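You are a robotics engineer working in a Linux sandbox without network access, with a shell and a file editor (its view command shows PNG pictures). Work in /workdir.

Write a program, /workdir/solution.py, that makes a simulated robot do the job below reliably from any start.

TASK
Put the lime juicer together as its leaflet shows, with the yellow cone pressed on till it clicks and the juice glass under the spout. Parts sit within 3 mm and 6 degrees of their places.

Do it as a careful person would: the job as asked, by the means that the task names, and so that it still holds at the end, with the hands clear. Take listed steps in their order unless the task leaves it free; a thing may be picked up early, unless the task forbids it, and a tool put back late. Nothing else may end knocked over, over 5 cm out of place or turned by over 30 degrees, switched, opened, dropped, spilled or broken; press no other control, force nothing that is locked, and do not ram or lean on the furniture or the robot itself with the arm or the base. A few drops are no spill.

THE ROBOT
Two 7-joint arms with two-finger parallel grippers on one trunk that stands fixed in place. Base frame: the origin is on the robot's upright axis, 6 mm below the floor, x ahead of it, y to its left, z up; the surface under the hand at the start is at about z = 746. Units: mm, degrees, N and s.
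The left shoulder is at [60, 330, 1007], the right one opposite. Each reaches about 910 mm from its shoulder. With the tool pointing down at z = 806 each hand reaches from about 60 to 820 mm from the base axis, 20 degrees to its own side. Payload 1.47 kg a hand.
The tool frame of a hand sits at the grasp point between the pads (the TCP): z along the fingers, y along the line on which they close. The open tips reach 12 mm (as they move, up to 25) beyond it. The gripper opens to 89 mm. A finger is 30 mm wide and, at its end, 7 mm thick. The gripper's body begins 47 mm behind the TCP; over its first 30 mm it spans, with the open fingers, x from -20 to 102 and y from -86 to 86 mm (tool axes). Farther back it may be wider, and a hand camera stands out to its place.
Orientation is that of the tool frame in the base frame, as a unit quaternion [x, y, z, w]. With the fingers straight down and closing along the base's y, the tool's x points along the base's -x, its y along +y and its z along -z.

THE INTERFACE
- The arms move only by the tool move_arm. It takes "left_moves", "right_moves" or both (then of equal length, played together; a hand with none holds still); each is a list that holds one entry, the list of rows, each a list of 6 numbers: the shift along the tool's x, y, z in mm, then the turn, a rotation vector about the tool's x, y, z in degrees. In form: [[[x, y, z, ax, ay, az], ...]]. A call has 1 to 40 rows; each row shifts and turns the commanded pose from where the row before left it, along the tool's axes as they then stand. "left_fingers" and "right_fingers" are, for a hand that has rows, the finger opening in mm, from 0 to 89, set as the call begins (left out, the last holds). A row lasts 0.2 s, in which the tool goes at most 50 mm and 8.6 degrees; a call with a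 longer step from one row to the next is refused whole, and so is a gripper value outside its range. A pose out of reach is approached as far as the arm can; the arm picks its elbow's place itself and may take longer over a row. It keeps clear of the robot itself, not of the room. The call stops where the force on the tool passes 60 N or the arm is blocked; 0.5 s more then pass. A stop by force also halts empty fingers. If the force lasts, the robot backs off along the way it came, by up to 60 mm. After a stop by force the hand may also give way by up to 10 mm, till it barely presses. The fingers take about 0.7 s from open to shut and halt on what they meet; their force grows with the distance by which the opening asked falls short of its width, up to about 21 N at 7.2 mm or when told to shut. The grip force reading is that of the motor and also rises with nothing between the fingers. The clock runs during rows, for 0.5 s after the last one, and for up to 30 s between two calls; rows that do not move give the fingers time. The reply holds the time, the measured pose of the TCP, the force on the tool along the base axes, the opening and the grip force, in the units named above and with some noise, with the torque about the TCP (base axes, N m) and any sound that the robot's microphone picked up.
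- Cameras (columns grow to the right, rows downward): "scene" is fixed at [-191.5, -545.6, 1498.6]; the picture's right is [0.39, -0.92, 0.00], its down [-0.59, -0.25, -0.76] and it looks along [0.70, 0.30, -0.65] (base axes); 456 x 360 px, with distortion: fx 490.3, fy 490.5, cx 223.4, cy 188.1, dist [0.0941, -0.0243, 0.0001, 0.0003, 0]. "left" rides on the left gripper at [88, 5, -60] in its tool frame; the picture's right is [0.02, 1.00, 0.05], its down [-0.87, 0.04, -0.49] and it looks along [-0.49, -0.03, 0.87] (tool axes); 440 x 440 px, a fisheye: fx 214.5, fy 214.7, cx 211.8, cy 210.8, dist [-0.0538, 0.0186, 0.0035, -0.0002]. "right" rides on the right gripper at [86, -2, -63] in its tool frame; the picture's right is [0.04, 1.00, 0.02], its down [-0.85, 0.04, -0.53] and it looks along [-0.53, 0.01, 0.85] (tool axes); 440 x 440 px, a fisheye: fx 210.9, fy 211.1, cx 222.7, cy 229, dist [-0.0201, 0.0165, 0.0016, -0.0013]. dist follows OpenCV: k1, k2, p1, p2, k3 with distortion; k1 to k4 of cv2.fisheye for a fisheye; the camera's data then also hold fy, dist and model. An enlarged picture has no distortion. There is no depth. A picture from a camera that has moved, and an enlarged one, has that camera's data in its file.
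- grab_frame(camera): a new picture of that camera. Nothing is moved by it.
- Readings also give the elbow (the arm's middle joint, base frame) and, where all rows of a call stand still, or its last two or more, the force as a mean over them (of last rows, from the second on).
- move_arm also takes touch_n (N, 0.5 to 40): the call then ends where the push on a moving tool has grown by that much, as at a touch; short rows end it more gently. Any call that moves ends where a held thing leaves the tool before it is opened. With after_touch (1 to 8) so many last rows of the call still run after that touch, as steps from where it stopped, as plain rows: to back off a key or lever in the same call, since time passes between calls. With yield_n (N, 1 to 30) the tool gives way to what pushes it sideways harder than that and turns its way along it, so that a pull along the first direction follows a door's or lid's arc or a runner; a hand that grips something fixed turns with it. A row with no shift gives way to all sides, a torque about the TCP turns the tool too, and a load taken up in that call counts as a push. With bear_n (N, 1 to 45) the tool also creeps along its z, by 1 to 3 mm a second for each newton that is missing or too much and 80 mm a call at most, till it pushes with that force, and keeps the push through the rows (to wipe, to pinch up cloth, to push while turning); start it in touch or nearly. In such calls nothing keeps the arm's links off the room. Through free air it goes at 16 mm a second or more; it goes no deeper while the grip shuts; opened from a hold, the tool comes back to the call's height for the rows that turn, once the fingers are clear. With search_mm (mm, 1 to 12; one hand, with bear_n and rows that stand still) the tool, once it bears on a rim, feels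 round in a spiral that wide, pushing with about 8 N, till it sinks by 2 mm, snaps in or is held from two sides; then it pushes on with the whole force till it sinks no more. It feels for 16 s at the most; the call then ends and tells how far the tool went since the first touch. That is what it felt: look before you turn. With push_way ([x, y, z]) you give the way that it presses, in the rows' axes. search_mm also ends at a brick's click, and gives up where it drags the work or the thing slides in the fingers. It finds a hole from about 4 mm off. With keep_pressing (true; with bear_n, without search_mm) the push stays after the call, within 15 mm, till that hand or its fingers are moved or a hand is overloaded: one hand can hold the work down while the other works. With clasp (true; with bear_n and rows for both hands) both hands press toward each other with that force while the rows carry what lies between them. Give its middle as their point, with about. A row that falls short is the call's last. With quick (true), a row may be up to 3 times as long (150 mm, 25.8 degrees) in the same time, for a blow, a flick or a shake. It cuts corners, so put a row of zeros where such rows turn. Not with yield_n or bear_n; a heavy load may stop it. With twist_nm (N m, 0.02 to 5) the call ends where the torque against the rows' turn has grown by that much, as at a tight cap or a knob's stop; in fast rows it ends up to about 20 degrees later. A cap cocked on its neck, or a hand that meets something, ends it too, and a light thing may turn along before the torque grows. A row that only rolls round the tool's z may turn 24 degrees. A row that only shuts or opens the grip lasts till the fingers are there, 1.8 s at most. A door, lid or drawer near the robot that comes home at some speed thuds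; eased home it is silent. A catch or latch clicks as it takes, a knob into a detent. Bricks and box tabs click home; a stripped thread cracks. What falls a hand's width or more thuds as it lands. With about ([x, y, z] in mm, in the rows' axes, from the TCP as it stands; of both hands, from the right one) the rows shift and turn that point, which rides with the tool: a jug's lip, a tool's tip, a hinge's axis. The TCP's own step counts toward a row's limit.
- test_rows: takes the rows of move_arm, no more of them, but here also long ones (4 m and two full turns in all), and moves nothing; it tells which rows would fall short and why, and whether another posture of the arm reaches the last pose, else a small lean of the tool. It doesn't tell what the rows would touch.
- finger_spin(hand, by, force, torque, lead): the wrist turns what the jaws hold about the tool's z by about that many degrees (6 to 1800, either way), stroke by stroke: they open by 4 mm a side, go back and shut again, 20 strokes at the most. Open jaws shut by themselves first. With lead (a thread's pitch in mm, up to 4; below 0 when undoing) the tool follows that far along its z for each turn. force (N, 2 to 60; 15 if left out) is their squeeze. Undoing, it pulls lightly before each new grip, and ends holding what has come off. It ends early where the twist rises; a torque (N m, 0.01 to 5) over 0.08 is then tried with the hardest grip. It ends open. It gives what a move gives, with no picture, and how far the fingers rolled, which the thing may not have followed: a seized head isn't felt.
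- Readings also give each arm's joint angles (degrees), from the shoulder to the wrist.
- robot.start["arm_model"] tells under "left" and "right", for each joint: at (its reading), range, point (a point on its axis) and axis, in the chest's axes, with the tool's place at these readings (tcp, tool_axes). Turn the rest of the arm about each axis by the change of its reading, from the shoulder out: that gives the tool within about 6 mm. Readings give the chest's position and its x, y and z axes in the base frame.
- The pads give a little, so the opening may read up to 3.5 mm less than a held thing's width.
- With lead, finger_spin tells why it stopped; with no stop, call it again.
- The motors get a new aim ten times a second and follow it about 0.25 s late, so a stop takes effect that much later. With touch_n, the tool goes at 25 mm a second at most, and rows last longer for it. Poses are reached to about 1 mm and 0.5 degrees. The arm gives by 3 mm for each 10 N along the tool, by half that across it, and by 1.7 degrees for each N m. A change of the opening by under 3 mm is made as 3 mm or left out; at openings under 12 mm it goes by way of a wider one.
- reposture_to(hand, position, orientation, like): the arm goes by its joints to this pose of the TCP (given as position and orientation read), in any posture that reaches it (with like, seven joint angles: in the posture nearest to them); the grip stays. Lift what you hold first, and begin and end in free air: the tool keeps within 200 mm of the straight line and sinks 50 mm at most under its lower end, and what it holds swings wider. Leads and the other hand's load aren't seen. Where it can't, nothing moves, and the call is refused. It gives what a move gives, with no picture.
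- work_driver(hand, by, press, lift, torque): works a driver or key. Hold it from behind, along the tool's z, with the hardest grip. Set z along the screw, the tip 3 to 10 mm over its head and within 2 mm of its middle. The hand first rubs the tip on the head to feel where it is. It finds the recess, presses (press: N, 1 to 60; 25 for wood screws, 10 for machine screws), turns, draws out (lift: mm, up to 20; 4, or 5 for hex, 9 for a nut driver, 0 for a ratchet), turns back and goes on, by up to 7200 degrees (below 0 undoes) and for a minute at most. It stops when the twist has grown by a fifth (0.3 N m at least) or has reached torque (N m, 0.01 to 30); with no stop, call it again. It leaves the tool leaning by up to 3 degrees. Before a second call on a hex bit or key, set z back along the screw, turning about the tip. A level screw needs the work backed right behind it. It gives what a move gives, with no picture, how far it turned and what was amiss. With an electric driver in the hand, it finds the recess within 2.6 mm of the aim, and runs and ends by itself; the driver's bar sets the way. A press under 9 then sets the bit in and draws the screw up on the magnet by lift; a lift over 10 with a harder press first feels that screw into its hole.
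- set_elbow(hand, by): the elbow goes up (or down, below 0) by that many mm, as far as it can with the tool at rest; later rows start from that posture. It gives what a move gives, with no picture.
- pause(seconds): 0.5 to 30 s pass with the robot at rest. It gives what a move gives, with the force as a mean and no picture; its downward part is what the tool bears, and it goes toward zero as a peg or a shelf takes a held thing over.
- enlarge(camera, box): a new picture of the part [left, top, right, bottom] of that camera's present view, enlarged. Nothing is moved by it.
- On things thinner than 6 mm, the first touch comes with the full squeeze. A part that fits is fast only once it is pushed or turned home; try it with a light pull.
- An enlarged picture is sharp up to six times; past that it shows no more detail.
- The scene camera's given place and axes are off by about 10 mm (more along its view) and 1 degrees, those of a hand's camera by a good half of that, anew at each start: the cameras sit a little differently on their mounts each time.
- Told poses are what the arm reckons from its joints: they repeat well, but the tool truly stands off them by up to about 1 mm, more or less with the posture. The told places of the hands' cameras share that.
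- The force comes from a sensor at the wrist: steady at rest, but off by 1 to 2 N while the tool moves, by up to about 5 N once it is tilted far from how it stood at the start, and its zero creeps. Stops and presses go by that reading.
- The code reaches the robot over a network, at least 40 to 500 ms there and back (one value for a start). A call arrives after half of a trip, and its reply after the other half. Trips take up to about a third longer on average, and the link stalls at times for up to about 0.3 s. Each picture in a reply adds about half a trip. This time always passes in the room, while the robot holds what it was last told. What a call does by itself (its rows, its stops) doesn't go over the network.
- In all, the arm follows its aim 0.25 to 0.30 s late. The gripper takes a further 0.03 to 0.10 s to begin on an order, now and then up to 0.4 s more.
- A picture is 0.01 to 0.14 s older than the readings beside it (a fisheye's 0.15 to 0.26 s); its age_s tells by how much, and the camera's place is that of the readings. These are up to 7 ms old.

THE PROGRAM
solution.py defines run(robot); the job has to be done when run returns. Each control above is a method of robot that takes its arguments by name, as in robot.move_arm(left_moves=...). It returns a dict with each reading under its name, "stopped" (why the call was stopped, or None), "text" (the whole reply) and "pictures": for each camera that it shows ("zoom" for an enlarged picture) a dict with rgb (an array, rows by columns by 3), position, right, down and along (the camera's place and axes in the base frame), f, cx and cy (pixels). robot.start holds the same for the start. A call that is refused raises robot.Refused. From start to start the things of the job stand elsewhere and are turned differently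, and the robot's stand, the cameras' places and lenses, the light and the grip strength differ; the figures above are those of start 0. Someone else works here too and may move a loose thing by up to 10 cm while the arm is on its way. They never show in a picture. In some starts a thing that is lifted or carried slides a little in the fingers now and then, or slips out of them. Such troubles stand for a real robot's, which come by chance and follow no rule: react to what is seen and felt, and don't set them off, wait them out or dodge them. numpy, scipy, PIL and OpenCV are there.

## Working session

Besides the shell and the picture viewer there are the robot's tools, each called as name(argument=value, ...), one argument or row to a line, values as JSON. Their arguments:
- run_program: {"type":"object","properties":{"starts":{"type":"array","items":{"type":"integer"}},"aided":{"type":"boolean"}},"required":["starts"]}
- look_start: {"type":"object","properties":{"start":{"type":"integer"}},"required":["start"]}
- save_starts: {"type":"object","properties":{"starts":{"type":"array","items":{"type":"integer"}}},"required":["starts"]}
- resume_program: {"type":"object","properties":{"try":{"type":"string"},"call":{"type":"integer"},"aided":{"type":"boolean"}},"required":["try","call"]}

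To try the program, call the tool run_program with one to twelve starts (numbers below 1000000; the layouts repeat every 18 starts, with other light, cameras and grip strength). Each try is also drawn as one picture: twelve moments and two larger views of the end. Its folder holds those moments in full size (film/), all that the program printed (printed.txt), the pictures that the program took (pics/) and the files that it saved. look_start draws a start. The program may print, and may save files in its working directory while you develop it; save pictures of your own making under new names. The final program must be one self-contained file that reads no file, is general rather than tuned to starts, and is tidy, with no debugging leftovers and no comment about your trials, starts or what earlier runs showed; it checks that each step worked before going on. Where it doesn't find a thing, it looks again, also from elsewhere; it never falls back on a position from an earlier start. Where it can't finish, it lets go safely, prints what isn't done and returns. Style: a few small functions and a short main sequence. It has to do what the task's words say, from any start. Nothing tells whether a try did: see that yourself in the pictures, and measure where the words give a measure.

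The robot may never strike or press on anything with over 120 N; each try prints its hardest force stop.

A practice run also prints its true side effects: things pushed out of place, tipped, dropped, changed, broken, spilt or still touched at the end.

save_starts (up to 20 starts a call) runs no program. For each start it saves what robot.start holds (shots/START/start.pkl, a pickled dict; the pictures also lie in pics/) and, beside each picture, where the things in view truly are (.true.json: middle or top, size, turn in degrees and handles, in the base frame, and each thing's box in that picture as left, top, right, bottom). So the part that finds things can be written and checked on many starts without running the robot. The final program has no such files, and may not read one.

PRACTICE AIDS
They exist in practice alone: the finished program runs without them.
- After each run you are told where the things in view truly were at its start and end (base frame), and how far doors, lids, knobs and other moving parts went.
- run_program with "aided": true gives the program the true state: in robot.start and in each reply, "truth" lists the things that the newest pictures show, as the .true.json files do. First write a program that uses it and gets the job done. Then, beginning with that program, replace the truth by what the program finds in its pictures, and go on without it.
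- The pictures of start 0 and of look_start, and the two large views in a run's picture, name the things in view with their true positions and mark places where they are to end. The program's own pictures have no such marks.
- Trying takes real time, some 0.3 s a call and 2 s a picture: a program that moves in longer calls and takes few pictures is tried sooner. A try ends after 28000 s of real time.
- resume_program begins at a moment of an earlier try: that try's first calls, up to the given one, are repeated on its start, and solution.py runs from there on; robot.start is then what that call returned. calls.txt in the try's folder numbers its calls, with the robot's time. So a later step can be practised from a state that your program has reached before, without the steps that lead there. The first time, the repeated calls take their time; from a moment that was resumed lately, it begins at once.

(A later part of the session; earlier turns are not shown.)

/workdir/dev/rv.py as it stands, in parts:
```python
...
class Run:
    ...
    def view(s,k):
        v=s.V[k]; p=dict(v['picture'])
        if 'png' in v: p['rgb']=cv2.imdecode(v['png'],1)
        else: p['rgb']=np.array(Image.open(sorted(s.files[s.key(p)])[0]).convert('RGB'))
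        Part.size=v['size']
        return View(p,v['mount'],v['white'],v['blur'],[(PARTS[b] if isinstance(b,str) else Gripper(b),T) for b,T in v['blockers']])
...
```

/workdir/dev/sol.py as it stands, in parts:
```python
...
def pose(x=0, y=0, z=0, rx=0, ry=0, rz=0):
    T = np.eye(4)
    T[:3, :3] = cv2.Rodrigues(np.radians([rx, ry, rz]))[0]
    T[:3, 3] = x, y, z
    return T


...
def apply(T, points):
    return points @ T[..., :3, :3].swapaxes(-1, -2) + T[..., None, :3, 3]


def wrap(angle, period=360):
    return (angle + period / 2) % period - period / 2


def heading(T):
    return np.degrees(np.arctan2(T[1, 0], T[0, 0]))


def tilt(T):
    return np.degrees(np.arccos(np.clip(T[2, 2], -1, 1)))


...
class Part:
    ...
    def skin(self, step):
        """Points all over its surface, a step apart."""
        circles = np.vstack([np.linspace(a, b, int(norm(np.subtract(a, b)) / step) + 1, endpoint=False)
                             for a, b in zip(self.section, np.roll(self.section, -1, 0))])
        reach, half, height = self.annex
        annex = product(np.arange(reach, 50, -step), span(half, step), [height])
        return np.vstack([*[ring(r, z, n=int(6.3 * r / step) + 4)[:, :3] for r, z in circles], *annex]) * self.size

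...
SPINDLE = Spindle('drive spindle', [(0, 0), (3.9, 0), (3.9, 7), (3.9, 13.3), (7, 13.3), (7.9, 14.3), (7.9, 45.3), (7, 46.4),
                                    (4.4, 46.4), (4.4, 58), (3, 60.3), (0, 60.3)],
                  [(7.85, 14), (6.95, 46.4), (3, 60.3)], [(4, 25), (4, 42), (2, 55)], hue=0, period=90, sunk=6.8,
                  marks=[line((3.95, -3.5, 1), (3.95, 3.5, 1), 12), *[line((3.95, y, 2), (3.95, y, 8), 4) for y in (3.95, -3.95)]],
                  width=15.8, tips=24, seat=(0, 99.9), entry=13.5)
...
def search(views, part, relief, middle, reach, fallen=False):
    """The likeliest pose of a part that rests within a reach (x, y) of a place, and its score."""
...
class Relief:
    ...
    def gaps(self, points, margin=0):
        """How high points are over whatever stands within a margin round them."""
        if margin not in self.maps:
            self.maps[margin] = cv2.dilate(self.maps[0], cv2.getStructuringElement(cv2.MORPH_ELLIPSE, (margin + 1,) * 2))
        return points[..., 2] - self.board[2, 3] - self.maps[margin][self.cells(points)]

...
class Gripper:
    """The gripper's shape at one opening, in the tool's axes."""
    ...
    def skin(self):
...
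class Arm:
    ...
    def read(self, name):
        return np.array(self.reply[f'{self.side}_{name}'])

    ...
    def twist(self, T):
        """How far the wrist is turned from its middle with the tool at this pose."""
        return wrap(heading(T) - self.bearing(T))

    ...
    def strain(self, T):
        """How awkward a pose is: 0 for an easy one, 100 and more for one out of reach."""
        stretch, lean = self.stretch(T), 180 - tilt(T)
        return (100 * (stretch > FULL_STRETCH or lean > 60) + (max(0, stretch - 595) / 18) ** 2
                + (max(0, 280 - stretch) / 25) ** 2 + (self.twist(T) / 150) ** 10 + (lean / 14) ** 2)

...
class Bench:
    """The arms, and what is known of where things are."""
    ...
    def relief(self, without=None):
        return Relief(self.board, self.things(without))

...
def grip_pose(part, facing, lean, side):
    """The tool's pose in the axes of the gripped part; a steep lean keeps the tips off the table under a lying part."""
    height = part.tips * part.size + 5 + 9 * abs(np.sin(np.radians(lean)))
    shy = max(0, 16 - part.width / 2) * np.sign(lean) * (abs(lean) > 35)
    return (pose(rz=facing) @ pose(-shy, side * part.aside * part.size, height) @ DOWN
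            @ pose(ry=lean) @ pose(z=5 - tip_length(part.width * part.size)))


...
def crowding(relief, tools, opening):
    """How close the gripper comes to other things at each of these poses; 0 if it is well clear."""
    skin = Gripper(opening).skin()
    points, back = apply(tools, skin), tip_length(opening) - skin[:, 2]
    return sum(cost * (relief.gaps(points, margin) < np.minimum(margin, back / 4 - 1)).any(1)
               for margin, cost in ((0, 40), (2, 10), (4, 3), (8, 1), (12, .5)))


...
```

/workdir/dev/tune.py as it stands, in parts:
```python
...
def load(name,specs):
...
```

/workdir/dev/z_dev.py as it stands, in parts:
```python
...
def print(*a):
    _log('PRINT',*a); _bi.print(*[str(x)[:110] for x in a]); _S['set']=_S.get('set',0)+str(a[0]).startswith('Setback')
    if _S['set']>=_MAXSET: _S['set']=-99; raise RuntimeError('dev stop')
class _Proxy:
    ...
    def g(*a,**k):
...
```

```bash
cd /workdir; python3 - <<'E'
import re
L=open('runs/018_start7/log.txt').read().split('\n')
for i,l in enumerate(L):
    if re.search('(in_hand|SLID) drip cup',l):
        p=lambda s:[float(x) for x in re.search(r'mv . \d+ \[(.*?)\]',s).group(1).split(',')]
        a,t=p(L[i-1]),p(L[i+2]); v=[[float(x) for x in g.split()] for g in re.findall(r'\[([-\d. ]+)\]',l)]
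        est,err=v[-2],v[-1]
        print(l.split()[5],'tool',t,'est',[round(est[k]+t[k]-a[k],1) for k in range(3)],'true',[round(est[k]-err[k]+t[k]-a[k],1) for k in range(3)],l.split()[-1])
    elif 'lowered drip cup' in l or 'spot drip cup' in l or ('spot juicer' in l and i>60): print(l[:120])
E
python3 dev/rv.py 18_7:17 18 19
```

```text
[46 135s]  spot drip cup v16 score 0.96 [408.1 -51.2 746.9] h11.6 t0.0 ERR [-0.9 -0.2 -0.3] yaw 0.0 truetilt 0
v18 tool [461.5, 46.7, 790.4] est [460.6, 46.8, 759.8] true [461.6, 46.5, 759.2] 0
v19 tool [461.1, 46.5, 789.4] est [459.8, 46.4, 758.9] true [461.8, 46.6, 757.6] 2
v20 tool [460.7, 46.7, 788.8] est [459.3, 46.7, 758.4] true [460.9, 46.3, 757.2] 2
v21 tool [461.3, 46.8, 790.1] est [462.3, 47.0, 758.1] true [462.5, 47.3, 758.9] 3
v22 tool [461.3, 47.6, 790.1] est [460.2, 47.4, 758.2] true [459.9, 47.3, 759.3] 0
v23 tool [462.1, 46.2, 790.2] est [460.2, 46.3, 758.4] true [460.9, 46.1, 759.0] 1
v24 tool [459.0, 46.2, 790.2] est [458.2, 46.3, 758.4] true [458.3, 46.6, 759.1] 0
v25 tool [462.5, 46.8, 790.1] est [461.3, 46.9, 758.4] true [461.7, 47.0, 759.3] 0
v26 tool [459.5, 47.7, 790.0] est [458.6, 47.3, 758.3] true [458.4, 47.7, 758.7] 0
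v27 tool [462.7, 46.2, 790.5] est [461.1, 46.2, 759.0] true [461.3, 46.1, 759.3] 0
v28 tool [462.5, 48.0, 790.4] est [460.2, 48.0, 759.1] true [461.0, 47.6, 759.1] 0
v29 tool [461.1, 46.1, 790.2] est [459.7, 45.9, 759.1] true [460.3, 46.2, 759.0] 1
[118 259s]  spot drip cup v34 score 0.96 [408.7 -50.7 746.9] h11.6 t0.0 ERR [-0.3  0.3 -0.3] yaw 0.0 truetilt 0
[124 271s]  spot juicer base v35 score 0.73 [555.6  64.7 746.9] h-169.2 t0.0 ERR [0.1 0.2 0.6] yaw -0.2 truetilt 0
v36 tool [460.9, 46.3, 786.3] est [459.9, 46.4, 755.5] true [461.1, 46.1, 755.2] 0
v37 tool [461.1, 46.1, 789.8] est [459.5, 46.4, 759.4] true [461.4, 46.1, 757.9] 1
v38 tool [462.9, 46.5, 790.4] est [460.8, 46.2, 760.3] true [463.2, 46.7, 758.3] 1
v39 tool [462.3, 46.5, 790.3] est [463.8, 46.8, 758.2] true [464.2, 47.0, 758.8] 6
v40 tool [461.9, 47.7, 791.0] est [459.3, 47.8, 759.0] true [459.6, 47.8, 759.7] 1
v41 tool [461.7, 46.4, 791.0] est [460.1, 46.4, 758.9] true [459.6, 46.3, 759.8] 0
v42 tool [460.1, 45.5, 791.6] est [458.0, 45.7, 759.7] true [458.4, 45.1, 760.0] 0
v43 tool [463.7, 47.6, 790.8] est [461.7, 47.5, 758.9] true [462.0, 47.4, 759.4] 0
v44 tool [461.9, 47.8, 790.7] est [459.4, 47.6, 759.0] true [460.3, 47.8, 758.8] 0
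v45 tool [463.0, 46.0, 790.9] est [460.1, 46.0, 759.4] true [460.7, 46.2, 759.4] 1
v46 tool [463.0, 47.3, 791.2] est [460.3, 47.4, 759.9] true [460.8, 47.4, 760.0] 0
v47 tool [461.8, 45.8, 791.5] est [458.8, 45.7, 760.4] true [459.4, 45.8, 759.9] 1
[190 381s]  spot drip cup v52 score 0.96 [408.2 -50.7 746.9] h11.6 t0.0 ERR [-0.8  0.3 -0.3] yaw 0.0 truetilt 0
[196 393s]  spot juicer base v53 score 0.74 [555.8  64.7 746.9] h-169.2 t0.0 ERR [0.3 0.3 0.6] yaw -0.2 truetilt 0
v54 tool [460.7, 46.2, 786.3] est [460.7, 46.3, 755.6] true [461.8, 46.1, 755.6] 0
v55 tool [461.1, 46.8, 786.8] est [459.9, 46.9, 756.4] true [461.0, 47.2, 755.6] 1
v56 tool [461.4, 46.4, 789.7] est [459.7, 46.4, 759.7] true [461.3, 46.7, 758.4] 0
v57 tool [461.5, 46.7, 789.7] est [460.1, 46.5, 760.0] true [462.1, 46.9, 758.8] 1
v58 tool [461.3, 46.9, 788.9] est [462.5, 47.3, 756.5] true [462.7, 46.6, 758.0] 3
[216 422s]  lowered drip cup tries 5 [-0.5  0.9  5.2]
[219 426s]  spot drip cup v59 score 0.93 [459.9  47.4 752.8] h10.6 t0.2 ERR [-0.1  0.5 -0.3] yaw 0.0 truetilt 0
[230 451s]  spot drip cup v61 score 0.96 [460.2  47.7 752.8] h10.6 t0.2 ERR [ 0.2  0.8 -0.3] yaw 0.0 truetilt 0
[248 487s]  spot juicer base v65 score 0.92 [556.1  63.9 746.9] h-168.9 t0.0 ERR [ 0.6 -0.6  0.6] yaw 0.1 truetilt 0
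[284 562s]  spot juicer base v73 score 0.71 [556.5  64.1 746.9] h-169.0 t0.0 ERR [ 1.  -0.4  0.6] yaw 0.0 truetilt 0
```

View /tmp/o.png

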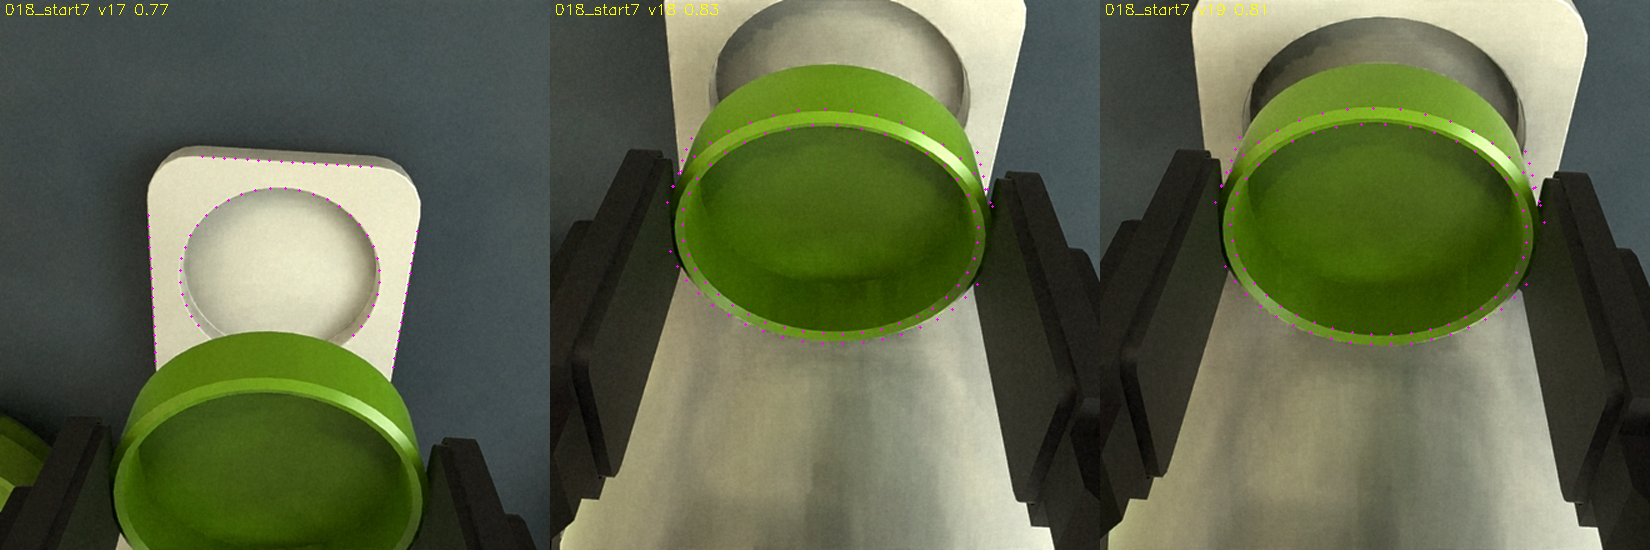

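```bash
cd /workdir/dev; cat > t1.py <<'E'
from rv import *
import re
for d in sorted(glob.glob('/workdir/runs/*/views.pkl')):
    V=pickle.load(open(d,'rb')); L=open(d[:-9]+'log.txt').read().split('\n')
    for i,l in enumerate(L):
        m=re.search(r'lowered (drip cup|drip grid)',l)
        if not m: continue
        n=int(l[1:].split()[0]); v=[v for v in V if v['n']<=n][-1]
        tool=[T for b,T in v['blockers'] if not isinstance(b,str)][0]; b=v['truth']['juicer base']
        z=float(re.search(r'mv . \d+ \[.*?, .*?, (.*?)\]',L[i-1]).group(1))
        print(d[14:-10],m.group(1),L[i-1].split()[3],'facing %.0f lean %.0f'%(wrap(heading(tool)-b['yaw']+90),180-tilt(tool)),'tool over board %.1f'%(z-b['foot_top_z'][0]),'base top over tool %.1f'%(b['foot_top_z'][1]-z),l.split(m.group(1))[1],re.search(r'F \[.*?\]',L[i-1]).group(0))
E
python3 t1.py; grep -n "^5[56]\b" ../runs/018_start7/calls.txt | cut -c1-600; ls ../runs/018_start7
```

```text
010_start4 drip cup l facing 20 lean 0 tool over board 38.6 base top over tool 82.4  [0.2 0.4 2. ] F [0.0, -0.1, 0.3]
010_start4 drip grid r facing 39 lean 7 tool over board 46.5 base top over tool 74.5  [0.3 0.1 2.2] F [0.1, 0.0, -0.2]
012_start1 drip cup r facing -20 lean 0 tool over board 37.7 base top over tool 81.3  [ 0.5  0.7 -1.2] F [0.2, 0.1, 0.5]
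012_start1 drip grid r facing -20 lean 0 tool over board 44.6 base top over tool 74.4  [0.1 0.3 1.6] F [0.0, 0.5, 0.2]
012_start4 drip cup l facing 20 lean 0 tool over board 39.0 base top over tool 82.0  [ 0.7 -0.4  2.4] F [-0.1, 0.0, 0.7]
012_start4 drip grid r facing 40 lean 7 tool over board 46.8 base top over tool 74.2  [0.5 0.4 4.1] F [-0.3, -0.3, 0.5]
013_start1 drip cup r facing -19 lean 0 tool over board 37.6 base top over tool 81.4  [0.9 0.7 0.5] F [0.2, 0.2, 0.3]
013_start1 drip grid r facing -19 lean 0 tool over board 44.6 base top over tool 74.4  [0.6 0.3 2.7] F [-0.1, 0.4, 0.4]
014_start0 drip cup l facing 20 lean 0 tool over board 38.2 base top over tool 81.8  [0.5 0.  2.9] F [-0.6, 0.1, 1.1]
014_start0 drip grid r facing 20 lean 0 tool over board 44.2 base top over tool 75.8  [ 0.6 -0.1  4.5] F [-0.3, 0.1, 1.4]
014_start2 drip cup l facing 10 lean 0 tool over board 36.2 base top over tool 80.8  [0.7 0.2 4.2] F [-1.6, 0.7, 3.8]
014_start2 drip grid r facing -20 lean 0 tool over board 45.1 base top over tool 71.9  [0.  0.3 5.6] F [-0.1, -0.1, 0.5]
014_start5 drip cup l facing 20 lean 0 tool over board 40.1 base top over tool 81.9  [0.  0.5 2.2] F [-0.9, 0.1, 1.3]
016_start3 drip cup r facing -19 lean 7 tool over board 37.3 base top over tool 81.7  tries 1 [-0.1  1.  -0.2] F [-0.2, -0.7, -0.3]
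016_start3 drip grid r facing -20 lean 7 tool over board 46.2 base top over tool 72.8  tries 1 [0.6 0.8 3.9] F [-0.4, -0.6, 0.8]
016_start5 drip cup l facing 0 lean 0 tool over board 40.1 base top over tool 81.9  tries 1 [ 0.8 -0.5  3.9] F [-0.6, 0.2, 0.3]
016_start5 drip grid r facing -20 lean 7 tool over board 47.2 base top over tool 74.8  tries 1 [-1.2  0.4  4. ] F [0.0, -0.3, 0.3]
018_start6 drip cup r facing -20 lean 7 tool over board 37.3 base top over tool 78.7  tries 1 [ 0.3  0.7 -0. ] F [0.3, -0.1, 0.9]
018_start6 drip grid r facing -20 lean 7 tool over board 44.6 base top over tool 71.4  tries 1 [-0.1  1.2  3.5] F [0.3, -0.1, 1.1]
018_start7 drip cup l facing -0 lean 0 tool over board 41.9 base top over tool 79.1  tries 5 [-0.5  0.9  5.2] F [0.0, 0.0, 0.9]
018_start7 drip grid r facing -30 lean 7 tool over board 46.0 base top over tool 75.0  tries 1 [1.3 0.1 3.8] F [0.4, 0.9, 0.2]
018_start8 drip cup r facing -30 lean 7 tool over board 37.1 base top over tool 79.9  tries 1 [ 0.6  0.5 -0.2] F [0.2, -0.1, 0.9]
018_start8 drip grid r facing -150 lean 14 tool over board 47.2 base top over tool 69.8  tries 1 [1.6 0.1 4.1] F [0.0, -0.3, 0.8]
55:55 152.1 s move_arm
56:56 153.8 s move_arm
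calls.txt
film
film.png
log.txt
pics
printed.txt
solution.py
views.pkl
```

```bash
cd /workdir/dev; cat > track.py <<'E'
from rv import *
R=Run(sys.argv[1]); last={}
for k,v in enumerate(R.V):
    o=[]
    for n in sys.argv[2:]:
        t=[t for m,t in v['truth'].items() if n in m]
        if not t: continue
        t=t[0]; s=(tuple(int(x) for x in t['centre']),t['yaw'],t['tilt'])
        if last.get(n)!=s: o.append(f'{n} {s}')
        last[n]=s
    if o: print(f"v{k} n{v['n']}",*o)
E
python3 track.py 18_7 glass grid; python3 track.py 18_8 glass grid; python3 track.py 16_5 glass; python3 rv.py 18_7:71 92 93 94 95 18_8:45
```

```text
v0 n0 glass ((551, -188, 782), -178.0, 0) grid ((647, -165, 754), -158.0, 0)
v61 n230 grid ((460, 45, 838), -80.0, 0)
v62 n232 grid ((460, 45, 797), -80.0, 0)
v63 n237 grid ((461, 47, 764), -78.0, 0)
v69 n266 glass ((459, 46, 880), -149.0, 0)
v70 n268 glass ((459, 45, 827), -149.0, 0)
v71 n273 glass ((459, 45, 805), -149.0, 0) grid ((461, 47, 763), -78.0, 0)
v84 n360 glass ((451, 39, 805), -149.0, 0)
v0 n0 glass ((649, -250, 773), -131.0, 0) grid ((778, -250, 746), 14.0, 0)
v21 n71 grid ((568, -60, 831), 115.0, 0)
v22 n73 grid ((569, -60, 790), 115.0, 0)
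v23 n78 grid ((571, -58, 756), 113.0, 0)
v33 n123 glass ((569, -61, 871), -111.0, 0)
v34 n125 glass ((569, -61, 818), -111.0, 0)
v35 n130 glass ((570, -61, 796), -111.0, 0)
v0 n0 glass ((555, -189, 776), 152.0, 0)
v30 n110 glass ((478, 24, 875), 178.0, 0)
v31 n112 glass ((478, 24, 822), 178.0, 0)
v32 n117 glass ((477, 24, 800), 178.0, 0)
```

View /tmp/o.png

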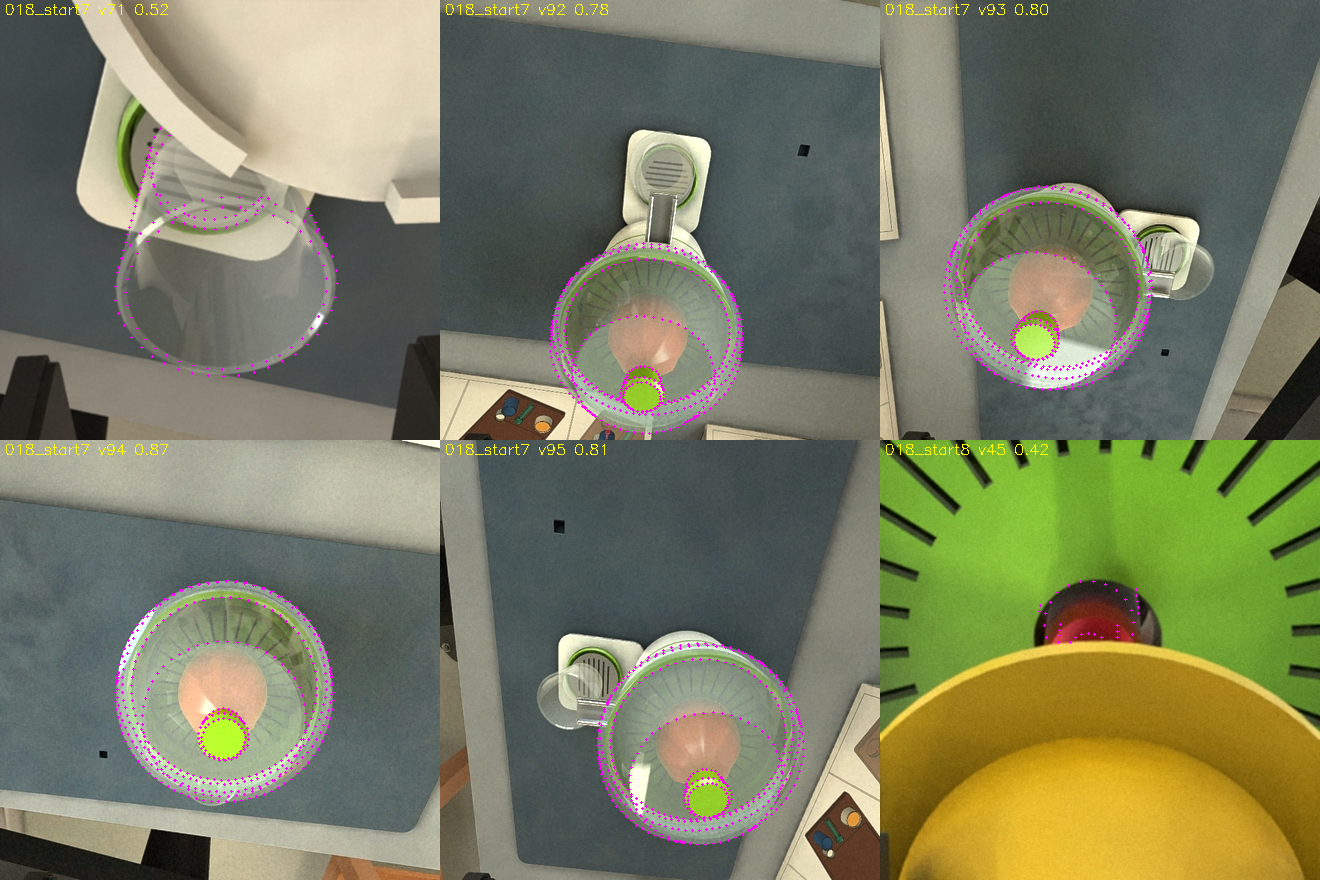

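```bash
cd /workdir; sed -n '/SLID yellow/,/spot orange/p' runs/018_start7/log.txt | sed 's/ o .*//' | cut -c1-130; grep -A8 "seated yellow" runs/016_start5/log.txt | sed 's/ o .*//' | head -7; grep -c . runs/018_start7/calls.txt; python3 - <<'E'
import pickle
V=pickle.load(open('/workdir/runs/018_start7/views.pkl','rb'))
for k in range(71,86): print(k,V[k]['n'],V[k]['truth']['juice glass'] is V[k-1]['truth']['juice glass'],end='; ')
E
```

```text
[322 642s] SLID yellow cone v82 slid/firm/used [0.72, 0.66, 0.72] change [-1.9 -0.   2.7 -0.1  0.9  0. ] [554.3  65.7 929. ] h-19.
[323 644s]    mv l 3 [557.5, 61.7, 947.0] F [0.1, 0.4, 0.2]
[324 647s]    mv l 10 [557.3, 61.9, 926.1] F [0.1, 0.5, 0.8]
[324 647s]  lowered yellow cone tries 1 [ 0.6 -1.3  1.4]
[325 649s]    mv l 3 [557.3, 61.9, 926.1] F [0.1, 0.6, 0.0]
[326 651s]    mv l 7 [557.3, 61.3, 988.8] F [0.1, 0.2, 0.0]
[327 651s]  spot yellow cone v83 score 0.80 [556.2  63.7 894.3] h-19.4 t0.0 ERR [ 0.2  0.7 -1.3] yaw 0.0 truetilt 0
[327 651s]  seated yellow cone [-0.3  0.7  0. ] t0.0
[328 654s]    mv l 6 [556.2, 63.6, 982.1] F [0.3, 0.5, -0.1]
[329 656s]    mv l 3 [556.1, 63.4, 965.9] F [0.1, 0.3, 0.0]
[330 658s]    mv l 6 [556.4, 63.1, 958.4] F [0.0, 0.4, 1.1]
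[331 660s]    mv l 3 [556.4, 63.0, 958.4] F [-0.1, 0.1, 2.5]
[332 661s]    mv l 3 [556.7, 62.9, 958.3] F [-0.2, 0.2, 3.8]
[333 663s]    mv l 3 [556.3, 63.1, 958.2] F [0.1, 0.4, 5.3]
[334 664s]    mv l 3 [557.4, 62.6, 958.2] F [0.1, 0.6, 7.7]
[335 666s]    mv l 3 [557.8, 62.4, 958.2] F [0.3, 0.6, 8.9]
[336 667s]    mv l 3 [557.6, 62.5, 958.1] F [0.4, 0.7, 10.3]
[337 669s]    mv l 3 [557.7, 62.4, 958.1] F [0.2, 0.5, 11.3]
[338 670s]    mv l 3 [558.4, 62.6, 958.1] F [0.3, 0.5, 12.6]
[339 672s]    mv l 3 [558.1, 62.7, 958.1] F [0.6, 0.5, 13.8]
[340 673s]    mv l 3 [558.9, 62.3, 958.0] F [0.2, 0.7, 16.1]
[341 675s]    mv l 3 [559.1, 62.2, 957.9] F [-0.1, 0.5, 17.5]
[342 676s]    mv l 3 [559.0, 62.1, 957.9] F [0.1, 0.8, 18.9]
[343 678s]    mv l 3 [559.6, 61.7, 957.9] F [-0.1, 1.0, 20.1]
[344 680s]    mv l 3 [560.2, 62.4, 957.7] F [-0.2, 1.1, 21.3]
[345 681s]    mv l 3 [560.4, 62.3, 957.7] F [-0.2, 1.0, 22.6]
[346 683s]    mv l 3 [560.1, 62.4, 957.6] F [0.2, 0.9, 23.4]
[347 684s]    mv l 3 [560.5, 62.1, 957.6] F [-0.2, 1.2, 26.4]
[348 686s]    mv l 3 [561.1, 61.7, 957.6] F [0.0, 1.4, 27.2]
[349 688s]    mv l 3 [561.1, 61.7, 957.6] F [-0.4, 1.4, 28.7]
[350 689s]    mv l 3 [561.6, 62.2, 957.6] F [-0.4, 0.9, 29.7]
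[351 691s]    mv l 3 [561.6, 61.7, 957.7] F [-0.3, 1.4, 30.8]
[352 692s]    mv l 3 [561.7, 61.4, 957.7] F [-0.5, 1.5, 33.3]
[353 694s]    mv l 3 [561.5, 61.8, 957.6] F [-0.1, 0.6, 34.3]
[354 696s]    mv l 3 [561.9, 61.2, 957.6] F [-0.7, 0.9, 36.2]
[355 697s]    mv l 3 [562.0, 61.3, 957.4] F [-0.4, 0.8, 36.6]
[356 701s]    mv l 13 [553.6, 65.5, 988.4] F [0.7, 0.5, -0.4]
[356 701s] EVENT ['heard: snap']
[356 701s] PLAN orange cone left | psi 15 lean 0 str 518 | psi 19 lean 0 str 513 crowd [0.  1.5]
[357 702s]    mv l 2 [552.8, 65.5, 1018.4] F [0.5, 0.5, -0.4]
[358 704s]    mv l rep [413.0, -147.9, 1018.1] F [-0.2, 0.1, 0.0]
[359 707s]    mv l 7 [412.5, -147.5, 855.6] F [0.3, 0.4, -0.2]
[360 707s]  spot orange cone v84 score 0.92 [ 412.6 -148.7  746.9] h11.6 t0.0 ERR [ 0.6 -0.7 -0.2] yaw 0.0 truetilt 0
[175 349s]  seated yellow cone [ 1.2  0.  -0. ] t0.0
[176 351s]    mv l 3 [572.5, 42.4, 977.2] F [-0.7, 0.1, -0.3]
[177 352s]    mv l 3 [572.3, 42.8, 960.3] F [-0.3, 0.1, -0.1]
[178 354s]    mv l 6 [572.4, 42.7, 952.6] F [-0.5, 0.0, -0.1]
[178 354s] EVENT ['heard: snap', 'touch']
[179 357s]    mv l 11 [572.3, 43.4, 1002.6] F [-0.6, 0.2, -0.2]
[179 357s] PLAN orange cone left | psi 16 lean 0 str 559 | psi 21 lean 0 str 536 crowd [0.  1.5]
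404
71 273 False; 72 278 False; 73 284 False; 74 286 False; 75 291 False; 76 296 False; 77 302 False; 78 304 False; 79 309 False; 80 314 False; 81 320 False; 82 322 False; 83 327 False; 84 360 False; 85 366 False; 
```

```bash
cd /workdir/dev; cat > t2.py <<'E'
from rv import *
import types
np.set_printoptions(precision=1,suppress=True,linewidth=220)
R=Run('18_6'); v=R.view(39); T=R.V[39]['uses'][-1][1]
b=Bench(types.SimpleNamespace(start=pickle.load(open('../shots/6/start.pkl','rb')))); b.workers=b.arms
b.base=pose(603.9,14.1,751.5,rz=162.4); b.board=pose(556,33,751.5,rz=-7.4)
rel=b.relief(); F=np.arange(0,360,10)
for lean in (-45,45):
    tk=T@np.array([grip_pose(SPINDLE,f,lean,1) for f in F]); ok=np.array([180-tilt(t)<56 for t in tk])
    print(lean,[round(180-tilt(t)) for t in tk[ok]],crowding(rel,tk[ok],31.8),[round(b.arms[0].strain(t)) for t in tk[ok]],[round(b.arms[0].twist(t)) for t in tk[ok]],rel.gaps(apply(tk[ok],Gripper(31.8).skin())).min(1))
print(pickle.load(open('../shots/6/start.pkl','rb'))['arm_model']['left']['range'])
E
python3 t2.py; python3 rv.py 18_6:39 35; sed -n '/spot yellow cone v5/,$p' ../runs/018_start8/log.txt | tail -32 | grep "^\[" | sed 's/ j .*//' | cut -c1-120 | head -9
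```

```text
-45 [53, 49, 46, 45, 46, 49, 53] [54.5 54.5 54.5  1.5 54.5 54.5 54.5] [15, 15, 122, 135, 155, 182, 214] [-143, -135, -126, -116, -106, -97, -89] [  -8.7   -5.5   -1.9    2.    -1.9  -64.5 -136.1]
45 [53, 49, 46, 45, 46, 49, 53] [54.5 54.5 54.5  1.5 54.5 54.5 54.5] [14, 15, 121, 135, 155, 182, 214] [37, 45, 54, 64, 74, 83, 91] [  -8.7   -5.5   -1.9    2.    -1.9  -64.5 -136.1]
[[-175.0, 175.0], [-116.0, 118.0], [-175.0, 175.0], [-3.0, 181.0], [-175.0, 175.0], [-95.0, 178.0], [-175.0, 175.0]]
[228 468s] RESULT BAD 3 cup 1.0 grid 2.4/-2 spindle 0.3/0 glass 1.5 bowl 1.7/0 sieve 2.0 cone 318.6 cone 299.9 cover 291
[228 468s] END cpu 52 views 57 low elbow 1112.9
```

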